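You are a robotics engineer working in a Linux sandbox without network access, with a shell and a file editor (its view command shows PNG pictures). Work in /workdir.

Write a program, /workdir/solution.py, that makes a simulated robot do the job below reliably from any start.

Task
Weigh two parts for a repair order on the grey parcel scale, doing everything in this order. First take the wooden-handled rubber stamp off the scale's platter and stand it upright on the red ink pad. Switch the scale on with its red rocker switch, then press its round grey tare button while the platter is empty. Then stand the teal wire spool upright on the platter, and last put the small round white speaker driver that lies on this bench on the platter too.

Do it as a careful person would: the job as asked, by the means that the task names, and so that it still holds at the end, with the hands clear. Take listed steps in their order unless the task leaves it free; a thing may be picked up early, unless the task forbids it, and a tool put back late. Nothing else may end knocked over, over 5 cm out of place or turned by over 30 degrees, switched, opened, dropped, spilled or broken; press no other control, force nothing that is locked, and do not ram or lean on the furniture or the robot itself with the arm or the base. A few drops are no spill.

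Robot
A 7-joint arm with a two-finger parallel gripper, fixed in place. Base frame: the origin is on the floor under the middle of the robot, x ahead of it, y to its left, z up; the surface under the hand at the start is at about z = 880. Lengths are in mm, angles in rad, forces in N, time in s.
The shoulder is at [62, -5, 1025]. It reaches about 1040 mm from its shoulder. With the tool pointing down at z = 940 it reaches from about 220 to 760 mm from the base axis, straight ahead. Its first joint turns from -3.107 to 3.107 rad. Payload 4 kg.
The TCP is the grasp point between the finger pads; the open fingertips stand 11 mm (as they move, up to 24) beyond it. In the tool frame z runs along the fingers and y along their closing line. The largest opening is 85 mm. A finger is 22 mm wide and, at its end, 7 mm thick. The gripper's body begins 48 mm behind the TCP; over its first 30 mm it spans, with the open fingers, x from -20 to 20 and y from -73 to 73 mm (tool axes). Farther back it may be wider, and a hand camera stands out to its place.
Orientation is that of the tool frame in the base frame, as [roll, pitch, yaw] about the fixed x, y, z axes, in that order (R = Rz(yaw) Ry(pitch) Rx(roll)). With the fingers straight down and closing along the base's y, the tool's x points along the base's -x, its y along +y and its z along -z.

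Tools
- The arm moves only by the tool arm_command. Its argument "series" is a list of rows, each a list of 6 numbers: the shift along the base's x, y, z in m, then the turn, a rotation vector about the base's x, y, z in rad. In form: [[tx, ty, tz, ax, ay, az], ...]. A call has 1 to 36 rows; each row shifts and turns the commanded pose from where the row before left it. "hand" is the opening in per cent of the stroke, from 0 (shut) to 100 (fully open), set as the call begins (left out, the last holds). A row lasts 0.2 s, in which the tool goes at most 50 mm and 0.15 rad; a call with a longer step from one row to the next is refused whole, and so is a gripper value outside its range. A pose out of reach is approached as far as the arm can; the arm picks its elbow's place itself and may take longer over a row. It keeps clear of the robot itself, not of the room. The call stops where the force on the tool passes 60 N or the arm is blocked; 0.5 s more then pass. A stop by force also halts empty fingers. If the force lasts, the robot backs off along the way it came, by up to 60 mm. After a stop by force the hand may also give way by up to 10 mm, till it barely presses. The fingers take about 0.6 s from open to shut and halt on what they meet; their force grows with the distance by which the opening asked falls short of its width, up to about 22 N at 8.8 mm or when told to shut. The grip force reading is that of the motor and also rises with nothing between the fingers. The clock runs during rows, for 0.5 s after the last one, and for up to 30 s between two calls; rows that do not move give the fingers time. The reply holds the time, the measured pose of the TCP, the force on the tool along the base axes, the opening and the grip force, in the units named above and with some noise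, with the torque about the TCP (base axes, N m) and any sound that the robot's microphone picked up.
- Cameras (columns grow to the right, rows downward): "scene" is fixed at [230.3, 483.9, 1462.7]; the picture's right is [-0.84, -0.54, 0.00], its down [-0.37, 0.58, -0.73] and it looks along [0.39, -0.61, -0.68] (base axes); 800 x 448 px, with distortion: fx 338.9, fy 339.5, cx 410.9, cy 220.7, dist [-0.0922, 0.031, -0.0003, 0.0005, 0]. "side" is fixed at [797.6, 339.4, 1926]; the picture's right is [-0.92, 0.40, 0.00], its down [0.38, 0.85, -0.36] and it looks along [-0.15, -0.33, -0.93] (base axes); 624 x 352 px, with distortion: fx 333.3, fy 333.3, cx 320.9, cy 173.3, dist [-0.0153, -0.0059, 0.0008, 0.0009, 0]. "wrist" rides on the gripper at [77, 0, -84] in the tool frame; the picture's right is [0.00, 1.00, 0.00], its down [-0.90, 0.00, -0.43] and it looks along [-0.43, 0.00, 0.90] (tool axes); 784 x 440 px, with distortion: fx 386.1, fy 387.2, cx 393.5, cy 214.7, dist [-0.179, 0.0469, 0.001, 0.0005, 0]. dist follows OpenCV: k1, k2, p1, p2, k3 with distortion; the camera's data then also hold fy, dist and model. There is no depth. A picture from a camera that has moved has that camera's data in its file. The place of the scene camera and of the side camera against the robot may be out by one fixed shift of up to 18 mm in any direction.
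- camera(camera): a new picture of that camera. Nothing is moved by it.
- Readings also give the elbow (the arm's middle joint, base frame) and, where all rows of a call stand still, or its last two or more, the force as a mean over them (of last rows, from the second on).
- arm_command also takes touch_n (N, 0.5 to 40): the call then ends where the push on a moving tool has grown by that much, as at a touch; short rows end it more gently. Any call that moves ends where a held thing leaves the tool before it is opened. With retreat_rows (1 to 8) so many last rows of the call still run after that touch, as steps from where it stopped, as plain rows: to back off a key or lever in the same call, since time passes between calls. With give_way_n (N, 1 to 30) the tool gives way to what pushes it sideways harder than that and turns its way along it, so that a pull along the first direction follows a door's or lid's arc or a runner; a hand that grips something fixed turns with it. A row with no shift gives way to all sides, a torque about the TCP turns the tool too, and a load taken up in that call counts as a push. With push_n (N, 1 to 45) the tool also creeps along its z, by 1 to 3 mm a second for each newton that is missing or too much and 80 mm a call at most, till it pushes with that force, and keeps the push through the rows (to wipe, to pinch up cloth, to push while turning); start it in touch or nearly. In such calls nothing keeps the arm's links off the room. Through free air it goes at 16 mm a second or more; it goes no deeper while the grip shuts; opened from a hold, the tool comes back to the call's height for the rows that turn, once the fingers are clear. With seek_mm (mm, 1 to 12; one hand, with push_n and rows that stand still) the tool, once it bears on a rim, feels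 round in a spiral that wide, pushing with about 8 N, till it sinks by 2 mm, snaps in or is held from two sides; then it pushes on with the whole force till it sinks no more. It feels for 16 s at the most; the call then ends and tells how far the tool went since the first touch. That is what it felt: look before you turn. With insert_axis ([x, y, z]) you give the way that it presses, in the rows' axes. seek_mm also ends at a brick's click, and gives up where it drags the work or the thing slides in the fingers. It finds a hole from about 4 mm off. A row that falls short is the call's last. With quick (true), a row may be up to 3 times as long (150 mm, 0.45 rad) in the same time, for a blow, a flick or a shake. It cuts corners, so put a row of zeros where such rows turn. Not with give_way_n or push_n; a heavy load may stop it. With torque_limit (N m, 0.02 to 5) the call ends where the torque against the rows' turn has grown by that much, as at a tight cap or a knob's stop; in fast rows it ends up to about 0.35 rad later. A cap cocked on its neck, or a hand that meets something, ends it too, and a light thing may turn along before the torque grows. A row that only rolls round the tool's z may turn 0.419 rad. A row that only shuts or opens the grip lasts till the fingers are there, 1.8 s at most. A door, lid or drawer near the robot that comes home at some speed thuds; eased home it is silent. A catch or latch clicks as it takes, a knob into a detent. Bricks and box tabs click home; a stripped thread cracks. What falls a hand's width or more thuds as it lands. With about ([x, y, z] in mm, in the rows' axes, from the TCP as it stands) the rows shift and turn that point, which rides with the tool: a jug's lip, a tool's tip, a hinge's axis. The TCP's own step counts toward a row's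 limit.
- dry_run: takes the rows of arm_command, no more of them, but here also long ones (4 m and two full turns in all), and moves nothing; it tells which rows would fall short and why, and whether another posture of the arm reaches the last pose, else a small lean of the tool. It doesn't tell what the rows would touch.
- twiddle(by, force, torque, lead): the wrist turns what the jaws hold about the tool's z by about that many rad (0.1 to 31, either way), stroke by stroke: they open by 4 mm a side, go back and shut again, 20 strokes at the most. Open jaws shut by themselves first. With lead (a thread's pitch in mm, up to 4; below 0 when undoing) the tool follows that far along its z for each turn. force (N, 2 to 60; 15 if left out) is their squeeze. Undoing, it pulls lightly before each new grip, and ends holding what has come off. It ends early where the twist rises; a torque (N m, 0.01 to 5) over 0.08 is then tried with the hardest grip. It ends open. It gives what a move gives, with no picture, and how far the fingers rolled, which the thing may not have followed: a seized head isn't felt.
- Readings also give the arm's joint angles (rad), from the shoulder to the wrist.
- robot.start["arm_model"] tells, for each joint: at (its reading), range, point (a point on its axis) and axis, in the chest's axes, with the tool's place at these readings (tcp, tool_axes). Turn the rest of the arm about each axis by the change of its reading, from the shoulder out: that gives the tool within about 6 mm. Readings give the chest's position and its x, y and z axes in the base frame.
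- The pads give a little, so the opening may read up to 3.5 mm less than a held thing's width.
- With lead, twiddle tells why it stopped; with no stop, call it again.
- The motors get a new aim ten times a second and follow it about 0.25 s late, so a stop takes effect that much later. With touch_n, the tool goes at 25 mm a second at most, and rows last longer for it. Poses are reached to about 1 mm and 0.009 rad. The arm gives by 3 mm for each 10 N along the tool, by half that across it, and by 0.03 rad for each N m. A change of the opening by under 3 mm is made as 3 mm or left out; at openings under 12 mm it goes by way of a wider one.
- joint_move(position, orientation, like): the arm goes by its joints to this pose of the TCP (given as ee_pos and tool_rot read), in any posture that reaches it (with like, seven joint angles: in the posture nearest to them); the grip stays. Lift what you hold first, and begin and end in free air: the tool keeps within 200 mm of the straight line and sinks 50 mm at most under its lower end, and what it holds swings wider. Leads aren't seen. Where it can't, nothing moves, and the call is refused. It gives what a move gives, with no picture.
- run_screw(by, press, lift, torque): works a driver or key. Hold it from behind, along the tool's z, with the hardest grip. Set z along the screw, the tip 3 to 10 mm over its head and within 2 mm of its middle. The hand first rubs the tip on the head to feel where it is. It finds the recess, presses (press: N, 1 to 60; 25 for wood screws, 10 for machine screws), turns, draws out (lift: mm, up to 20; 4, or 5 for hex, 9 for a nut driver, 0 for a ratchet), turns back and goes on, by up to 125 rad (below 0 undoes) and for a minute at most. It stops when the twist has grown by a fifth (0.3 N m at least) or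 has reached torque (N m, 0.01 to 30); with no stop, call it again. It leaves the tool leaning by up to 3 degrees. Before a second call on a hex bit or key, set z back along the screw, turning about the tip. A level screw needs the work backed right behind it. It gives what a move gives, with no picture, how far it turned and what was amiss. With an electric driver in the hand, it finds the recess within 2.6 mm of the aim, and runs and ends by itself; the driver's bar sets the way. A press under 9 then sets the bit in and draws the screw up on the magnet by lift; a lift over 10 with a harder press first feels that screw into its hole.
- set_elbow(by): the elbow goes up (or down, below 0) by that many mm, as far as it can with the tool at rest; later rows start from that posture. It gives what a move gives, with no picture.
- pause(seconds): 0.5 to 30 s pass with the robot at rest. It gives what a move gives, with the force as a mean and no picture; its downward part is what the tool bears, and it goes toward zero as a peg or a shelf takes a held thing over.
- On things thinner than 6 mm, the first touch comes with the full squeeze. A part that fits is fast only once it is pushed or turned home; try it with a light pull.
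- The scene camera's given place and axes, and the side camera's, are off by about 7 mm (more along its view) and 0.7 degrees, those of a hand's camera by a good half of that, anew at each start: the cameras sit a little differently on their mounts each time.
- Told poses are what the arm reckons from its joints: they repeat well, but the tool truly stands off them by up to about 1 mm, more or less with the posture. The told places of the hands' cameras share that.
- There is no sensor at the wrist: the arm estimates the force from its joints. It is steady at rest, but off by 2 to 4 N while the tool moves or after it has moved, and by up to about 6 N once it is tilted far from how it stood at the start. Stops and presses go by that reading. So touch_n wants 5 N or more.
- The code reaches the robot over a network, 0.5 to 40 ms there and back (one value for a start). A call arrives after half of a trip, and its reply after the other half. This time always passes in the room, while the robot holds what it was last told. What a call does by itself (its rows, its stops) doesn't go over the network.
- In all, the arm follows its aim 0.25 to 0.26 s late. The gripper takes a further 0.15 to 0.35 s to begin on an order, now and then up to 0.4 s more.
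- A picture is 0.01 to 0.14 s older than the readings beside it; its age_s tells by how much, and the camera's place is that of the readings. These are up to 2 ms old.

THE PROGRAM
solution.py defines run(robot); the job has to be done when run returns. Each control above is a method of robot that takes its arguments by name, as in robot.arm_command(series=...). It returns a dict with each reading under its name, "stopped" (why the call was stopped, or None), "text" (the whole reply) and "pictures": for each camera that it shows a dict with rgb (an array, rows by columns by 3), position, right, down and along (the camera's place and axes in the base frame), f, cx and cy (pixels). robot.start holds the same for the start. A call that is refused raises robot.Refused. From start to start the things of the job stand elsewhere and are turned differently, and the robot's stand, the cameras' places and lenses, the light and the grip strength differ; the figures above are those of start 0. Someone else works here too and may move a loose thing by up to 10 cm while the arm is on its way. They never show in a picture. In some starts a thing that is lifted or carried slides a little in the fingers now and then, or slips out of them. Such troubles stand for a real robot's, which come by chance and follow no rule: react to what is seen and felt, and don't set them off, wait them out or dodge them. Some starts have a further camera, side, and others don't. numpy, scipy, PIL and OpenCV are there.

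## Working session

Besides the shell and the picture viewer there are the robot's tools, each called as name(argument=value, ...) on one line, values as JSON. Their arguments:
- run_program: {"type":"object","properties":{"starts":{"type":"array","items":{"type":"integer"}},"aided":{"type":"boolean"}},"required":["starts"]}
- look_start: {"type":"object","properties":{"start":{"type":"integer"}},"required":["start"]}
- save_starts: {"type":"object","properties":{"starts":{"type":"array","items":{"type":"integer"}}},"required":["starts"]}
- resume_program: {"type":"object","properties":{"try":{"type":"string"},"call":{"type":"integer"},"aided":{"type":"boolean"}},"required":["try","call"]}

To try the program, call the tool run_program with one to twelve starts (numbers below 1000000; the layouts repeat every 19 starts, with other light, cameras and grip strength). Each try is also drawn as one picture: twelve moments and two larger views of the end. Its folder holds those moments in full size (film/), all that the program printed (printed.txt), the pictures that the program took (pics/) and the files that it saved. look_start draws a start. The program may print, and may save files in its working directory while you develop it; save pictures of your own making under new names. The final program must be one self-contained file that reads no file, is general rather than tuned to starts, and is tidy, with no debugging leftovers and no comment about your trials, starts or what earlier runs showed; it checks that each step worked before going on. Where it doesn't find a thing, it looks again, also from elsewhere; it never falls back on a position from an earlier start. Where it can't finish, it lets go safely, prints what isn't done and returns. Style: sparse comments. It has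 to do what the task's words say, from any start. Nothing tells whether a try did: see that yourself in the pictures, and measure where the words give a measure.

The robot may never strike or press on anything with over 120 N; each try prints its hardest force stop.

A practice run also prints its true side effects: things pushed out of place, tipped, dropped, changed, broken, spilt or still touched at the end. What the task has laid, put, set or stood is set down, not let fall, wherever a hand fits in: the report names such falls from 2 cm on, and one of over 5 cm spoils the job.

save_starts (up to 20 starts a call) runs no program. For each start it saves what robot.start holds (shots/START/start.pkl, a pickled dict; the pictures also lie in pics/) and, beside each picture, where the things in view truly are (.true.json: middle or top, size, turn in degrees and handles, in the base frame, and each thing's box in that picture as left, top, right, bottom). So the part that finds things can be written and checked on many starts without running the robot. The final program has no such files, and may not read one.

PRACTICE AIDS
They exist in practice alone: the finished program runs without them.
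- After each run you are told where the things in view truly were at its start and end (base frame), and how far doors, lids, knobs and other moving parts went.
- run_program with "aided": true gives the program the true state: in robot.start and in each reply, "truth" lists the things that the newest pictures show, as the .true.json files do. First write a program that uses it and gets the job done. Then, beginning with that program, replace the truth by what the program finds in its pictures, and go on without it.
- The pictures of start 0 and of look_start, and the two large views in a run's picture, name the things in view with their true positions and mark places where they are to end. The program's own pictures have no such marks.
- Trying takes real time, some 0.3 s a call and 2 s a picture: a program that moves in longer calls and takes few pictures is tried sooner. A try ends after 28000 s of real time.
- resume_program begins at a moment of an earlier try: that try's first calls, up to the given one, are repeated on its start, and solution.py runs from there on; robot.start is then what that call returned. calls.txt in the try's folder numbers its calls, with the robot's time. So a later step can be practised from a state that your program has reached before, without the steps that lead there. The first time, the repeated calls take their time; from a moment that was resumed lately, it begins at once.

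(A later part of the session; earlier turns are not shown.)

run_program(starts=[57,58,59,60,61,62,63,64,65,66])

```text
start 57: the program ran to its end; ended at 199 s after 103 calls; force stops 0; side effects: none; picture: runs/015_start57/film.png
truly, at the start (base frame, mm): rubber stamp middle [678.0, -221.0, 969.0], turned 18.0 degrees; ink pad top [682.0, 66.0, 894.0], turned 58.0 degrees; parcel scale power switch middle [586.0, -270.0, 926.0], turned to -7.0 degrees (shut -7.0, open 7.0); parcel scale tare button middle [593.0, -200.0, 928.0], slid to -0.0 (shut 0.0, open 4.0); teal wire spool middle [436.0, 161.0, 907.0], turned -53.0 degrees; parcel scale platter top [758.0, -170.0, 930.0], turned -90.0 degrees; small 4 ohm driver middle [639.0, 431.0, 897.0], turned -91.0 degrees; ink pad middle [651.0, 85.0, 888.0], turned 58.0 degrees
truly, at the end (base frame, mm): rubber stamp middle [684.0, 65.0, 933.0], turned 59.0 degrees; ink pad top [682.0, 66.0, 894.0], turned 58.0 degrees; parcel scale power switch middle [586.0, -270.0, 926.0], turned to 7.0 degrees (shut -7.0, open 7.0); parcel scale tare button middle [593.0, -200.0, 928.0], slid to -0.0 (shut 0.0, open 4.0); teal wire spool middle [739.0, -219.0, 957.0], turned -99.0 degrees; parcel scale platter top [758.0, -170.0, 930.0], turned -90.0 degrees; small 4 ohm driver middle [739.0, -115.0, 947.0], turned -155.0 degrees; blister sealer lever middle [821.0, 174.0, 1196.0], turned to -0.0 degrees (shut 0.0, open 75.0); ink pad middle [651.0, 85.0, 888.0], turned 58.0 degrees; blister sealer ram middle [830.0, 230.0, 1028.0], slid to -0.0 (shut 0.0, open 52.0)
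truly, parts that move: parcel scale power switch turns from -7 (shut) to 7 (open) degrees: -7 at the start, -7 to 7 on the way, 7 at the end; parcel scale tare button slides from 0 (shut) to 4 (open) mm: -0 at the start, -0 to 3.2 on the way, -0 at the end; blister sealer lever turns from 0 (shut) to 75 (open) degrees: -0 at the start, -0 to -0 on the way, -0 at the end; blister sealer ram slides from 0 (shut) to 52 (open) mm: -0 at the start, -0 to -0 on the way, -0 at the end; open gift carton left flap turns from 0 (shut) to 150 (open) degrees: 125 at the start, 125 to 125 on the way, 125 at the end; blister sealer power switch turns from -7 (shut) to 7 (open) degrees: -7 at the start, -7 to -7 on the way, -7 at the end; open gift carton right flap turns from 0 (shut) to 150 (open) degrees: 125 at the start, 125 to 125 on the way, 125 at the end; cards drawer slides from 0 (shut) to 384 (open) mm: 0 at the start, 0 to 0 on the way, 0 at the end

start 58: the program ran to its end; ended at 192 s after 101 calls; force stops 0; side effects: none; picture: runs/015_start58/film.png
truly, at the start (base frame, mm): rubber stamp middle [770.0, -123.0, 969.0], turned 156.0 degrees; ink pad top [611.0, 211.0, 894.0], turned -74.0 degrees; parcel scale power switch middle [513.0, -132.0, 926.0], turned to -7.0 degrees (shut -7.0, open 7.0); parcel scale tare button middle [520.0, -62.0, 928.0], slid to -0.0 (shut 0.0, open 4.0); teal wire spool middle [503.0, 173.0, 907.0], turned -169.0 degrees; parcel scale platter top [685.0, -32.0, 930.0], turned -90.0 degrees; small 4 ohm driver middle [663.0, 382.0, 897.0], turned -73.0 degrees; parcel scale middle [650.0, -32.0, 905.0], turned -90.0 degrees; ink pad middle [646.0, 221.0, 888.0], turned -74.0 degrees
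truly, at the end (base frame, mm): rubber stamp middle [609.0, 210.0, 933.0], turned 108.0 degrees; ink pad top [611.0, 211.0, 894.0], turned -74.0 degrees; parcel scale power switch middle [513.0, -132.0, 926.0], turned to 7.0 degrees (shut -7.0, open 7.0); parcel scale tare button middle [520.0, -62.0, 928.0], slid to -0.0 (shut 0.0, open 4.0); teal wire spool middle [666.0, -83.0, 957.0], turned 146.0 degrees; parcel scale platter top [685.0, -32.0, 930.0], turned -90.0 degrees; small 4 ohm driver middle [665.0, 23.0, 947.0], turned -140.0 degrees; blister sealer lever middle [821.0, 224.0, 1196.0], turned to -0.0 degrees (shut 0.0, open 75.0); ink pad middle [646.0, 221.0, 888.0], turned -74.0 degrees; parcel scale middle [650.0, -32.0, 905.0], turned -90.0 degrees; blister sealer ram middle [830.0, 280.0, 1028.0], slid to -0.0 (shut 0.0, open 52.0)
truly, parts that move: parcel scale power switch turns from -7 (shut) to 7 (open) degrees: -7 at the start, -7 to 7 on the way, 7 at the end; parcel scale tare button slides from 0 (shut) to 4 (open) mm: -0 at the start, -0 to 3.3 on the way, -0 at the end; blister sealer lever turns from 0 (shut) to 75 (open) degrees: -0 at the start, -0 to -0 on the way, -0 at the end; blister sealer ram slides from 0 (shut) to 52 (open) mm: -0 at the start, -0 to -0 on the way, -0 at the end; open gift carton left flap turns from 0 (shut) to 150 (open) degrees: 125 at the start, 125 to 125 on the way, 125 at the end; blister sealer power switch turns from -7 (shut) to 7 (open) degrees: -7 at the start, -7 to -7 on the way, -7 at the end; tag printer power switch turns from -7 (shut) to 7 (open) degrees: -7 at the start, -7 to -7 on the way, -7 at the end; tag printer print button slides from 0 (shut) to 4 (open) mm: -0 at the start,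 -0 to -0 on the way, -0 at the end

start 59: the program ran to its end; ended at 196 s after 101 calls; force stops 0; side effects: none; picture: runs/015_start59/film.png
truly, at the start (base frame, mm): rubber stamp middle [858.0, -36.0, 969.0], turned -132.0 degrees; ink pad top [447.0, 148.0, 894.0], turned -99.0 degrees; parcel scale power switch middle [602.0, -220.0, 926.0], turned to -7.0 degrees (shut -7.0, open 7.0); parcel scale tare button middle [609.0, -150.0, 928.0], slid to -0.0 (shut 0.0, open 4.0); teal wire spool middle [640.0, 289.0, 907.0], turned 115.0 degrees; parcel scale platter top [774.0, -120.0, 930.0], turned -90.0 degrees; small 4 ohm driver middle [791.0, 467.0, 897.0], turned 109.0 degrees; open gift carton left flap middle [620.0, -404.0, 1022.0], turned to 125.0 degrees (shut 0.0, open 150.0)
truly, at the end (base frame, mm): rubber stamp middle [446.0, 148.0, 933.0], turned -98.0 degrees; ink pad top [447.0, 148.0, 894.0], turned -99.0 degrees; parcel scale power switch middle [602.0, -220.0, 926.0], turned to 7.0 degrees (shut -7.0, open 7.0); parcel scale tare button middle [609.0, -150.0, 928.0], slid to -0.0 (shut 0.0, open 4.0); teal wire spool middle [756.0, -169.0, 957.0], turned 70.0 degrees; parcel scale platter top [774.0, -120.0, 930.0], turned -90.0 degrees; small 4 ohm driver middle [755.0, -65.0, 947.0], turned 41.0 degrees; blister sealer lever middle [821.0, 224.0, 1196.0], turned to -0.0 degrees (shut 0.0, open 75.0); ink pad middle [483.0, 142.0, 888.0], turned -99.0 degrees; blister sealer ram middle [830.0, 280.0, 1028.0], slid to -0.0 (shut 0.0, open 52.0)
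truly, parts that move: parcel scale power switch turns from -7 (shut) to 7 (open) degrees: -7 at the start, -7 to 7 on the way, 7 at the end; parcel scale tare button slides from 0 (shut) to 4 (open) mm: -0 at the start, -0 to 4 on the way, -0 at the end; open gift carton left flap turns from 0 (shut) to 150 (open) degrees: 125 at the start, 125 to 125 on the way, 125 at the end; blister sealer lever turns from 0 (shut) to 75 (open) degrees: -0 at the start, -0 to -0 on the way, -0 at the end; blister sealer ram slides from 0 (shut) to 52 (open) mm: -0 at the start, -0 to -0 on the way, -0 at the end; blister sealer power switch turns from -7 (shut) to 7 (open) degrees: -7 at the start, -7 to -7 on the way, -7 at the end; open gift carton right flap turns from 0 (shut) to 150 (open) degrees: 125 at the start, 125 to 125 on the way, 125 at the end; tag printer power switch turns from -7 (shut) to 7 (open) degrees: -7 at the start, -7 to -7 on the way, -7 at the end

start 60: the program ran to its end; ended at 199 s after 103 calls; force stops 0; side effects: none; picture: runs/015_start60/film.png
truly, at the start (base frame, mm): rubber stamp middle [529.0, -151.0, 969.0], turned -1.0 degrees; ink pad top [636.0, 107.0, 894.0], turned 127.0 degrees; parcel scale power switch middle [463.0, -257.0, 926.0], turned to -7.0 degrees (shut -7.0, open 7.0); parcel scale tare button middle [470.0, -187.0, 928.0], slid to -0.0 (shut 0.0, open 4.0); teal wire spool middle [377.0, 448.0, 907.0], turned -42.0 degrees; parcel scale platter top [635.0, -157.0, 930.0], turned -90.0 degrees; small 4 ohm driver middle [571.0, 441.0, 897.0], turned -112.0 degrees; open gift carton left flap middle [570.0, -354.0, 1022.0], turned to 125.0 degrees (shut 0.0, open 150.0); parcel scale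 middle [600.0, -157.0, 905.0], turned -90.0 degrees
truly, at the end (base frame, mm): rubber stamp middle [639.0, 107.0, 933.0], turned -54.0 degrees; ink pad top [636.0, 107.0, 894.0], turned 127.0 degrees; parcel scale power switch middle [463.0, -257.0, 926.0], turned to 7.0 degrees (shut -7.0, open 7.0); parcel scale tare button middle [470.0, -187.0, 928.0], slid to -0.0 (shut 0.0, open 4.0); teal wire spool middle [617.0, -207.0, 957.0], turned -106.0 degrees; parcel scale platter top [635.0, -157.0, 930.0], turned -90.0 degrees; small 4 ohm driver middle [617.0, -102.0, 947.0], turned -174.0 degrees; blister sealer lever middle [771.0, 274.0, 1196.0], turned to -0.0 degrees (shut 0.0, open 75.0); ink pad middle [607.0, 85.0, 888.0], turned 127.0 degrees; blister sealer ram middle [780.0, 330.0, 1028.0], slid to -0.0 (shut 0.0, open 52.0)
truly, parts that move: parcel scale power switch turns from -7 (shut) to 7 (open) degrees: -7 at the start, -7 to 7 on the way, 7 at the end; parcel scale tare button slides from 0 (shut) to 4 (open) mm: -0 at the start, -0 to 3.4 on the way, -0 at the end; open gift carton left flap turns from 0 (shut) to 150 (open) degrees: 125 at the start, 125 to 125 on the way, 125 at the end; blister sealer lever turns from 0 (shut) to 75 (open) degrees: -0 at the start, -0 to -0 on the way, -0 at the end; blister sealer ram slides from 0 (shut) to 52 (open) mm: -0 at the start, -0 to -0 on the way, -0 at the end; open gift carton right flap turns from 0 (shut) to 150 (open) degrees: 125 at the start, 125 to 125 on the way, 125 at the end; blister sealer power switch turns from -7 (shut) to 7 (open) degrees: -7 at the start, -7 to -7 on the way, -7 at the end; cards drawer slides from 0 (shut) to 384 (open) mm: 0 at the start, 0 to 0 on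 the way, 0 at the end

start 61: the program ran to its end; ended at 194 s after 100 calls; force stops 0; side effects: none; picture: runs/015_start61/film.png
truly, at the start (base frame, mm): rubber stamp middle [753.0, -62.0, 969.0], turned 23.0 degrees; ink pad top [497.0, 261.0, 894.0], turned 102.0 degrees; parcel scale power switch middle [513.0, -90.0, 926.0], turned to -7.0 degrees (shut -7.0, open 7.0); parcel scale tare button middle [520.0, -20.0, 928.0], slid to -0.0 (shut 0.0, open 4.0); teal wire spool middle [624.0, 471.0, 907.0], turned -150.0 degrees; parcel scale platter top [685.0, 10.0, 930.0], turned -90.0 degrees; small 4 ohm driver middle [665.0, 337.0, 897.0], turned -145.0 degrees; ink pad middle [462.0, 253.0, 888.0], turned 102.0 degrees; parcel scale middle [650.0, 10.0, 905.0], turned -90.0 degrees
truly, at the end (base frame, mm): rubber stamp middle [497.0, 261.0, 933.0], turned 102.0 degrees; ink pad top [497.0, 261.0, 894.0], turned 102.0 degrees; parcel scale power switch middle [513.0, -90.0, 926.0], turned to 7.0 degrees (shut -7.0, open 7.0); parcel scale tare button middle [520.0, -20.0, 928.0], slid to -0.0 (shut 0.0, open 4.0); teal wire spool middle [666.0, -39.0, 957.0], turned 165.0 degrees; parcel scale platter top [685.0, 10.0, 930.0], turned -90.0 degrees; small 4 ohm driver middle [667.0, 65.0, 947.0], turned 147.0 degrees; blister sealer lever middle [821.0, 274.0, 1196.0], turned to -0.0 degrees (shut 0.0, open 75.0); ink pad middle [462.0, 253.0, 888.0], turned 102.0 degrees; parcel scale middle [650.0, 10.0, 905.0], turned -90.0 degrees
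truly, parts that move: parcel scale power switch turns from -7 (shut) to 7 (open) degrees: -7 at the start, -7 to 7 on the way, 7 at the end; parcel scale tare button slides from 0 (shut) to 4 (open) mm: -0 at the start, -0 to 3.2 on the way, -0 at the end; blister sealer lever turns from 0 (shut) to 75 (open) degrees: -0 at the start, -0 to -0 on the way, -0 at the end; blister sealer ram slides from 0 (shut) to 52 (open) mm: -0 at the start, -0 to -0 on the way, -0 at the end; open gift carton left flap turns from 0 (shut) to 150 (open) degrees: 125 at the start, 125 to 125 on the way, 125 at the end; open gift carton right flap turns from 0 (shut) to 150 (open) degrees: 125 at the start, 125 to 125 on the way, 125 at the end; blister sealer power switch turns from -7 (shut) to 7 (open) degrees: -7 at the start, -7 to -7 on the way, -7 at the end; tag printer power switch turns from -7 (shut) to 7 (open) degrees: -7 at the start, -7 to -7 on the way, -7 at the end

start 62: the program ran to its end; ended at 213 s after 108 calls; force stops 0; side effects: none; picture: runs/015_start62/film.png
truly, at the start (base frame, mm): rubber stamp middle [780.0, -258.0, 969.0], turned 70.0 degrees; ink pad top [681.0, 56.0, 894.0], turned 122.0 degrees; parcel scale power switch middle [513.0, -338.0, 926.0], turned to -7.0 degrees (shut -7.0, open 7.0); parcel scale tare button middle [520.0, -268.0, 928.0], slid to -0.0 (shut 0.0, open 4.0); teal wire spool middle [533.0, 355.0, 907.0], turned 65.0 degrees; parcel scale platter top [685.0, -238.0, 930.0], turned -90.0 degrees; small 4 ohm driver middle [633.0, 420.0, 897.0], turned -75.0 degrees; parcel scale middle [650.0, -238.0, 905.0], turned -90.0 degrees; open gift carton left flap middle [620.0, -404.0,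 1022.0], turned to 125.0 degrees (shut 0.0, open 150.0); ink pad middle [650.0, 37.0, 888.0], turned 122.0 degrees
truly, at the end (base frame, mm): rubber stamp middle [683.0, 57.0, 933.0], turned 121.0 degrees; ink pad top [681.0, 56.0, 894.0], turned 122.0 degrees; parcel scale power switch middle [513.0, -338.0, 926.0], turned to 7.0 degrees (shut -7.0, open 7.0); parcel scale tare button middle [520.0, -268.0, 928.0], slid to -0.0 (shut 0.0, open 4.0); teal wire spool middle [667.0, -288.0, 957.0], turned -3.0 degrees; parcel scale platter top [685.0, -238.0, 930.0], turned -90.0 degrees; small 4 ohm driver middle [668.0, -182.0, 947.0], turned -136.0 degrees; blister sealer lever middle [821.0, 224.0, 1196.0], turned to -0.0 degrees (shut 0.0, open 75.0); ink pad middle [650.0, 37.0, 888.0], turned 122.0 degrees; blister sealer ram middle [830.0, 280.0, 1028.0], slid to -0.0 (shut 0.0, open 52.0)
truly, parts that move: parcel scale power switch turns from -7 (shut) to 7 (open) degrees: -7 at the start, -7 to 7 on the way, 7 at the end; parcel scale tare button slides from 0 (shut) to 4 (open) mm: -0 at the start, -0 to 3.2 on the way, -0 at the end; open gift carton left flap turns from 0 (shut) to 150 (open) degrees: 125 at the start, 125 to 125 on the way, 125 at the end; blister sealer lever turns from 0 (shut) to 75 (open) degrees: -0 at the start, -0 to -0 on the way, -0 at the end; blister sealer ram slides from 0 (shut) to 52 (open) mm: -0 at the start, -0 to -0 on the way, -0 at the end; open gift carton right flap turns from 0 (shut) to 150 (open) degrees: 125 at the start, 125 to 125 on the way, 125 at the end; open shipping carton left flap turns from 0 (shut) to 150 (open) degrees: 125.1 at the start, 125.1 to 125.1 on the way, 125.1 at the end; first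 row first extras drawer slides from 0 (shut) to 120 (open) mm: 0 at the start, 0 to 0 on the way, 0 at the end

start 63: the program ran to its end; ended at 193 s after 101 calls; force stops 0; side effects: none; picture: runs/015_start63/film.png
truly, at the start (base frame, mm): rubber stamp middle [701.0, -183.0, 969.0], turned 157.0 degrees; ink pad top [425.0, 150.0, 894.0], turned -68.0 degrees; parcel scale power switch middle [536.0, -220.0, 926.0], turned to -7.0 degrees (shut -7.0, open 7.0); parcel scale tare button middle [543.0, -150.0, 928.0], slid to -0.0 (shut 0.0, open 4.0); teal wire spool middle [411.0, 299.0, 907.0], turned 85.0 degrees; parcel scale platter top [708.0, -120.0, 930.0], turned -90.0 degrees; small 4 ohm driver middle [612.0, 247.0, 897.0], turned -13.0 degrees; open gift carton left flap middle [570.0, -404.0, 1022.0], turned to 125.0 degrees (shut 0.0, open 150.0); open gift carton middle [570.0, -500.0, 935.0], turned -90.0 degrees; open gift carton right flap middle [570.0, -596.0, 1022.0], turned to 125.0 degrees (shut 0.0, open 150.0); parcel scale middle [673.0, -120.0, 905.0], turned -90.0 degrees
truly, at the end (base frame, mm): rubber stamp middle [426.0, 148.0, 933.0], turned 112.0 degrees; ink pad top [425.0, 150.0, 894.0], turned -68.0 degrees; parcel scale power switch middle [536.0, -220.0, 926.0], turned to 7.0 degrees (shut -7.0, open 7.0); parcel scale tare button middle [543.0, -150.0, 928.0], slid to -0.0 (shut 0.0, open 4.0); teal wire spool middle [691.0, -169.0, 957.0], turned 40.0 degrees; parcel scale platter top [708.0, -120.0, 930.0], turned -90.0 degrees; small 4 ohm driver middle [691.0, -64.0, 947.0], turned -83.0 degrees; blister sealer lever middle [771.0, 224.0, 1196.0], turned to -0.0 degrees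 (shut 0.0, open 75.0); ink pad middle [459.0, 163.0, 888.0], turned -68.0 degrees; blister sealer ram middle [780.0, 280.0, 1028.0], slid to -0.0 (shut 0.0, open 52.0)
truly, parts that move: parcel scale power switch turns from -7 (shut) to 7 (open) degrees: -7 at the start, -7 to 7 on the way, 7 at the end; parcel scale tare button slides from 0 (shut) to 4 (open) mm: -0 at the start, -0 to 3.3 on the way, -0 at the end; open gift carton left flap turns from 0 (shut) to 150 (open) degrees: 125 at the start, 125 to 125 on the way, 125 at the end; open gift carton right flap turns from 0 (shut) to 150 (open) degrees: 125 at the start, 125 to 125 on the way, 125 at the end; blister sealer lever turns from 0 (shut) to 75 (open) degrees: -0 at the start, -0 to -0 on the way, -0 at the end; blister sealer ram slides from 0 (shut) to 52 (open) mm: -0 at the start, -0 to -0 on the way, -0 at the end; blister sealer power switch turns from -7 (shut) to 7 (open) degrees: -7 at the start, -7 to -7 on the way, -7 at the end; second row first extras drawer slides from 0 (shut) to 120 (open) mm: 0 at the start, 0 to 0 on the way, 0 at the end

start 64: the program ran to its end; ended at 197 s after 102 calls; force stops 0; side effects: none; picture: runs/015_start64/film.png
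truly, at the start (base frame, mm): rubber stamp middle [641.0, -172.0, 969.0], turned -108.0 degrees; ink pad top [442.0, 244.0, 894.0], turned 20.0 degrees; parcel scale power switch middle [513.0, -270.0, 926.0], turned to -7.0 degrees (shut -7.0, open 7.0); parcel scale tare button middle [520.0, -200.0, 928.0], slid to -0.0 (shut 0.0, open 4.0); teal wire spool middle [634.0, 360.0, 907.0], turned -121.0 degrees; parcel scale platter top [685.0, -170.0, 930.0], turned -90.0 degrees; small 4 ohm driver middle [661.0, 172.0, 897.0], turned -169.0 degrees; ink pad middle [430.0, 278.0, 888.0], turned 20.0 degrees; spike blister pack middle [500.0, 570.0, 888.0], turned -96.0 degrees; blister sealer lever middle [821.0, 274.0, 1196.0], turned to -0.0 degrees (shut 0.0, open 75.0)
truly, at the end (base frame, mm): rubber stamp middle [442.0, 241.0, 933.0], turned 21.0 degrees; ink pad top [442.0, 244.0, 894.0], turned 20.0 degrees; parcel scale power switch middle [513.0, -270.0, 926.0], turned to 7.0 degrees (shut -7.0, open 7.0); parcel scale tare button middle [520.0, -200.0, 928.0], slid to -0.0 (shut 0.0, open 4.0); teal wire spool middle [667.0, -220.0, 957.0], turned -166.0 degrees; parcel scale platter top [685.0, -170.0, 930.0], turned -90.0 degrees; small 4 ohm driver middle [667.0, -116.0, 947.0], turned 146.0 degrees; blister sealer lever middle [821.0, 274.0, 1196.0], turned to -0.0 degrees (shut 0.0, open 75.0); ink pad middle [430.0, 278.0, 888.0], turned 20.0 degrees
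truly, parts that move: parcel scale power switch turns from -7 (shut) to 7 (open) degrees: -7 at the start, -7 to 7 on the way, 7 at the end; parcel scale tare button slides from 0 (shut) to 4 (open) mm: -0 at the start, -0 to 3.4 on the way, -0 at the end; blister sealer lever turns from 0 (shut) to 75 (open) degrees: -0 at the start, -0 to -0 on the way, -0 at the end; blister sealer ram slides from 0 (shut) to 52 (open) mm: -0 at the start, -0 to -0 on the way, -0 at the end; open gift carton left flap turns from 0 (shut) to 150 (open) degrees: 125 at the start, 125 to 125 on the way, 125 at the end; open gift carton right flap turns from 0 (shut) to 150 (open) degrees: 125 at the start, 125 to 125 on the way, 125 at the end; blister sealer power switch turns from -7 (shut) to 7 (open) degrees: -7 at the start, -7 to -7 on the way, -7 at the end; tag printer power switch turns from -7 (shut) to 7 (open) degrees: -7 at the start, -7 to -7 on the way, -7 at the end

start 65: the program ran to its end; ended at 200 s after 102 calls; force stops 0; side effects: none; picture: runs/015_start65/film.png
truly, at the start (base frame, mm): rubber stamp middle [524.0, -55.0, 969.0], turned -128.0 degrees; ink pad top [427.0, 262.0, 894.0], turned 4.0 degrees; parcel scale power switch middle [399.0, -170.0, 926.0], turned to -7.0 degrees (shut -7.0, open 7.0); parcel scale tare button middle [406.0, -100.0, 928.0], slid to -0.0 (shut 0.0, open 4.0); teal wire spool middle [493.0, 432.0, 907.0], turned -157.0 degrees; parcel scale platter top [571.0, -70.0, 930.0], turned -90.0 degrees; small 4 ohm driver middle [564.0, 204.0, 897.0], turned -61.0 degrees; ink pad middle [425.0, 298.0, 888.0], turned 4.0 degrees; parcel scale middle [536.0, -70.0, 905.0], turned -90.0 degrees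; blister sealer lever middle [771.0, 274.0, 1196.0], turned to -0.0 degrees (shut 0.0, open 75.0)
truly, at the end (base frame, mm): rubber stamp middle [428.0, 262.0, 933.0], turned 3.0 degrees; ink pad top [427.0, 262.0, 894.0], turned 4.0 degrees; parcel scale power switch middle [399.0, -170.0, 926.0], turned to 7.0 degrees (shut -7.0, open 7.0); parcel scale tare button middle [406.0, -100.0, 928.0], slid to -0.0 (shut 0.0, open 4.0); teal wire spool middle [550.0, -119.0, 957.0], turned 135.0 degrees; parcel scale platter top [571.0, -70.0, 930.0], turned -90.0 degrees; small 4 ohm driver middle [552.0, -16.0, 947.0], turned -106.0 degrees; blister sealer lever middle [771.0, 274.0, 1196.0], turned to -0.0 degrees (shut 0.0, open 75.0); ink pad middle [425.0, 298.0, 888.0], turned 4.0 degrees; parcel scale middle [536.0, -70.0, 905.0], turned -90.0 degrees; blister sealer ram middle [780.0, 330.0, 1028.0], slid to -0.0 (shut 0.0, open 52.0)
truly, parts that move: parcel scale power switch turns from -7 (shut) to 7 (open) degrees: -7 at the start, -7 to 7 on the way, 7 at the end; parcel scale tare button slides from 0 (shut) to 4 (open) mm: -0 at the start, -0 to 3.2 on the way, -0 at the end; blister sealer lever turns from 0 (shut) to 75 (open) degrees: -0 at the start, -0 to -0 on the way, -0 at the end; blister sealer ram slides from 0 (shut) to 52 (open) mm: -0 at the start, -0 to -0 on the way, -0 at the end; open gift carton left flap turns from 0 (shut) to 150 (open) degrees: 125 at the start, 125 to 125 on the way, 125 at the end; open gift carton right flap turns from 0 (shut) to 150 (open) degrees: 125 at the start, 125 to 125 on the way, 125 at the end; blister sealer power switch turns from -7 (shut) to 7 (open) degrees: -7 at the start, -7 to -7 on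 the way, -7 at the end; tag printer power switch turns from -7 (shut) to 7 (open) degrees: -7 at the start, -7 to -7 on the way, -7 at the end

start 66: the program ran to its end; ended at 188 s after 100 calls; force stops 0; side effects: none; picture: runs/015_start66/film.png
truly, at the start (base frame, mm): rubber stamp middle [603.0, 4.0, 969.0], turned 103.0 degrees; ink pad top [360.0, 143.0, 894.0], turned -53.0 degrees; parcel scale power switch middle [463.0, -184.0, 926.0], turned to -7.0 degrees (shut -7.0, open 7.0); parcel scale tare button middle [470.0, -114.0, 928.0], slid to -0.0 (shut 0.0, open 4.0); teal wire spool middle [391.0, 343.0, 907.0], turned 1.0 degrees; parcel scale platter top [635.0, -84.0, 930.0], turned -90.0 degrees; small 4 ohm driver middle [528.0, 326.0, 897.0], turned -61.0 degrees; ink pad middle [389.0, 165.0, 888.0], turned -53.0 degrees; spike blister pack middle [450.0, 470.0, 888.0], turned -96.0 degrees; spike blister pack middle [450.0, 570.0, 888.0], turned -86.0 degrees
truly, at the end (base frame, mm): rubber stamp middle [359.0, 142.0, 933.0], turned 127.0 degrees; ink pad top [360.0, 143.0, 894.0], turned -53.0 degrees; parcel scale power switch middle [463.0, -184.0, 926.0], turned to 7.0 degrees (shut -7.0, open 7.0); parcel scale tare button middle [470.0, -114.0, 928.0], slid to -0.0 (shut 0.0, open 4.0); teal wire spool middle [617.0, -134.0, 957.0], turned -67.0 degrees; parcel scale platter top [635.0, -84.0, 930.0], turned -90.0 degrees; small 4 ohm driver middle [616.0, -27.0, 947.0], turned -128.0 degrees; blister sealer lever middle [771.0, 174.0, 1196.0], turned to -0.0 degrees (shut 0.0, open 75.0); ink pad middle [389.0, 165.0, 888.0], turned -53.0 degrees; blister sealer ram middle [780.0, 230.0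, 1028.0], slid to -0.0 (shut 0.0, open 52.0); parcel scale middle [600.0, -84.0, 905.0], turned -90.0 degrees
truly, parts that move: parcel scale power switch turns from -7 (shut) to 7 (open) degrees: -7 at the start, -7 to 7 on the way, 7 at the end; parcel scale tare button slides from 0 (shut) to 4 (open) mm: -0 at the start, -0 to 3.2 on the way, -0 at the end; blister sealer lever turns from 0 (shut) to 75 (open) degrees: -0 at the start, -0 to -0 on the way, -0 at the end; blister sealer ram slides from 0 (shut) to 52 (open) mm: -0 at the start, -0 to -0 on the way, -0 at the end; blister sealer power switch turns from -7 (shut) to 7 (open) degrees: -7 at the start, -7 to -7 on the way, -7 at the end; open gift carton left flap turns from 0 (shut) to 150 (open) degrees: 125 at the start, 125 to 125 on the way, 125 at the end; cards drawer slides from 0 (shut) to 384 (open) mm: 0 at the start, 0 to 0 on the way, 0 at the end; notebooks drawer slides from 0 (shut) to 384 (open) mm: 0 at the start, 0 to 0 on the way, 0 at the end
```

```bash
cd /workdir; cat > summ.sh <<'E'
#!/bin/bash
for r in runs/$1_*; do echo "$r min $(grep -o '^< track [a-z ]*@.* s [0-9.]*' $r/out.txt | awk '{split($3,a,"@"); n=a[1]; if(!(n in m)||$NF<m[n])m[n]=$NF} END{for(k in m)printf "%s %s ",k,m[k]}') fix $(grep find_fixture $r/out.txt | grep -o ' s [0-9.]*\|None' | tr -d 's\n') | seek $(grep -c '< seek' $r/out.txt) none $(grep -c NONE $r/out.txt) notice $(grep -c NOTICE $r/out.txt) plans $(grep -c '< plan' $r/out.txt) press $(grep -c '< press' $r/out.txt) left $(grep -c 'left the tool' $r/out.txt) elbow $(grep -c ' set 0' $r/out.txt) heard $(grep -o 'thud\|crack' $r/out.txt | tr '\n' ' ')"; done
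E
chmod +x summ.sh; ./summ.sh 015; grep -n "NONE\|NOTICE\|seek" runs/015_*/out.txt | cut -c1-200; awk '/> bring driver/{f=1} f' runs/015_start59/out.txt | cut -c1-200 | head -40
```

```text
runs/015_start57 min ink 0.71 driver 0.40 spool 0.72 stamp 0.52  fix   0.68  0.50  0.48  0.60  0.56  0.58 | seek 0 none 0 notice 0 plans 3 press 2 left 0 elbow 0 heard 
runs/015_start58 min ink 0.68 driver 0.45 spool 0.62 stamp 0.55  fix   0.70  0.53  0.51  0.59  0.54  0.56 | seek 0 none 0 notice 0 plans 3 press 2 left 0 elbow 0 heard 
runs/015_start59 min ink 0.75 driver 0.46 spool 0.69 stamp 0.56  fix   0.68  0.53  0.51  0.58  0.56  0.57 | seek 0 none 0 notice 0 plans 3 press 2 left 0 elbow 0 heard 
runs/015_start60 min ink 0.71 driver 0.39 spool 0.70 stamp 0.54  fix   0.68  0.53  0.51  0.59  0.55  0.59 | seek 0 none 0 notice 0 plans 3 press 2 left 0 elbow 1 heard 
runs/015_start61 min ink 0.68 driver 0.42 spool 0.67 stamp 0.49  fix   0.70  0.54  0.54  0.59  0.56  0.58 | seek 0 none 0 notice 0 plans 3 press 2 left 0 elbow 0 heard 
runs/015_start62 min ink 0.57 driver 0.43 spool 0.68 stamp 0.50  fix   0.71  0.55  0.52  0.61  0.57  0.58 | seek 0 none 0 notice 0 plans 5 press 2 left 0 elbow 0 heard 
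runs/015_start63 min ink 0.69 driver 0.44 spool 0.68 stamp 0.55  fix   0.71  0.52  0.50  0.63  0.56  0.58 | seek 0 none 0 notice 0 plans 3 press 2 left 0 elbow 0 heard 
runs/015_start64 min ink 0.68 driver 0.42 spool 0.69 stamp 0.52  fix   0.70  0.53  0.49  0.57  0.56  0.56 | seek 0 none 0 notice 0 plans 3 press 2 left 0 elbow 0 heard 
runs/015_start65 min ink 0.73 driver 0.43 spool 0.69 stamp 0.55  fix   0.70  0.53  0.47  0.59  0.56  0.59 | seek 0 none 0 notice 0 plans 3 press 2 left 0 elbow 0 heard 
runs/015_start66 min ink 0.63 driver 0.41 spool 0.68 stamp 0.48  fix   0.70  0.52  0.50  0.59  0.55  0.58 | seek 0 none 0 notice 0 plans 3 press 2 left 0 elbow 0 heard 
> bring driver
< plan driver [0] = PLAN driver@[792.9, 468.3, 897.2] lean 0.00 to 0.00 yaw 0.00 s 0.55 take [794.99, 470.51, 909.02, 0.82, 0.65] -> driver@[756.0, -64.4, 947.2] lean 0.00 to 0.00 yaw -1.18 s 0.55 put
   151.2 arm 21 {} [750.4, 422.8, 997.1] q [0.4, 0.9, -0.3, 0.9, 0.0, 0.8, 0.3] w 84.7  
  PIC 23
< track driver@[791.5, 467.3, 897.2] lean 0.00 to 0.00 yaw 0.00 s 0.50
   152.4 arm 3 {} [772.5, 446.5, 952.5] q [0.4, 1.0, -0.3, 0.8, 0.0, 0.8, 0.3] w 84.7  
  PIC 24
< track driver@[791.4, 466.8, 897.2] lean 0.00 to 0.00 yaw 0.00 s 0.53
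   153.2 arm 1 {} [773.4, 447.4, 946.9] q [0.4, 1.0, -0.3, 0.8, 0.0, 0.8, 0.3] w 84.7  
   155.8 arm 10 {'touch_n': 8} [792.8, 469.4, 908.8] q [0.4, 1.1, -0.2, 0.6, 0.0, 0.8, 0.3] w 84.7  
   158.0 arm 3 {'hand': 0.0} [792.9, 469.4, 908.8] q [0.4, 1.1, -0.3, 0.6, 0.0, 0.8, 0.3] w 71.1  
   159.3 arm 4 {} [793.3, 468.9, 944.1] q [0.4, 1.1, -0.3, 0.5, 0.0, 0.9, 0.3] w 71.1  
   167.2 arm 36 {} [711.7, -12.3, 998.3] q [0.3, 0.5, 0.3, 1.6, 0.1, 0.5, -0.4] w 71.1  
   169.7 arm 6 {} [708.7, -46.8, 999.7] q [0.3, 0.5, 0.4, 1.6, 0.1, 0.5, -0.4] w 71.1  
  PIC 25
< replan = PLAN driver@[791.4, 466.8, 897.2] lean 0.00 to 0.00 yaw 0.00 s 0.55 take [793.49, 469.03, 909.02, 0.82, 0.65] -> driver@[756.0, -64.4, 947.2] lean 0.00 to 0.00 yaw -1.18 s 0.55 put [758.82,
   171.3 arm 3 {} [758.2, -66.2, 993.9] q [0.2, 0.6, 0.3, 1.4, 0.0, 0.5, -0.3] w 71.1  
> set_down [758.82, -65.5, 959.02, 5.92, 0.65]
   174.8 arm 15 {'touch_n': 6} [758.3, -65.4, 958.7] q [0.2, 0.7, 0.4, 1.5, 0.0, 0.4, -0.4] w 71.1 stopped in row 15: the force on the tool changed by as much  
   176.7 arm 3 {'hand': 0.0} [757.9, -65.8, 958.7] q [0.2, 0.7, 0.4, 1.5, 0.0, 0.4, -0.4] w 71.1  
   178.2 arm 3 {'hand': 100.0} [758.0, -65.8, 957.7] q [0.2, 0.7, 0.4, 1.5, 0.0, 0.4, -0.4] w 84.7  
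   179.9 arm 6 {} [694.7, -42.6, 1045.6] q [0.3, 0.4, 0.4, 1.6, 0.1, 0.6, -0.4] w 84.7  
   181.4 arm 4 {} [720.7, -50.5, 1071.4] q [0.1, 0.7, 0.3, 0.9, -0.1, 1.3, -0.2] w 84.7  
  PIC 26
< track driver@[756.6, -64.5, 947.2] lean 0.00 to 0.00 yaw 0.00 s 0.47
< is_home driver = True (0.0s)
> check_all
   183.2 arm 3 {} [706.6, -60.2, 1109.5] q [-0.0, 0.6, 0.2, 0.8, -0.1, 1.4, 0.1] w 84.7  
  PIC 27
< track driver@[756.1, -64.7, 947.2] lean 0.00 to 0.00 yaw 0.00 s 0.46
   186.2 arm 3 {} [707.6, -157.3, 1121.1] q [-0.2, 0.7, 0.2, 0.7, -0.2, 1.5, 0.1] w 84.7  
  PIC 28
< track spool@[756.8, -168.7, 957.5] lean 0.00 to 0.00 yaw 0.00 s 0.71
   190.7 arm 14 {} [400.9, 129.5, 1095.3] q [0.3, -0.1, -0.0, 1.8, -0.0, 1.1, 0.0] w 84.7  
  PIC 29
< track stamp@[446.8, 147.8, 933.0] lean 0.00 to 0.00 yaw 1.43 s 0.56
< is_home stamp = True (0.0s)
< is_home spool = True (0.0s)
< is_home driver = True (0.0s)
   193.3 arm 8 {} [561.5, -57.1, 1066.5] q [0.0, 0.3, 0.2, 1.5, -0.1, 1.1, 0.1] w 84.7  
```

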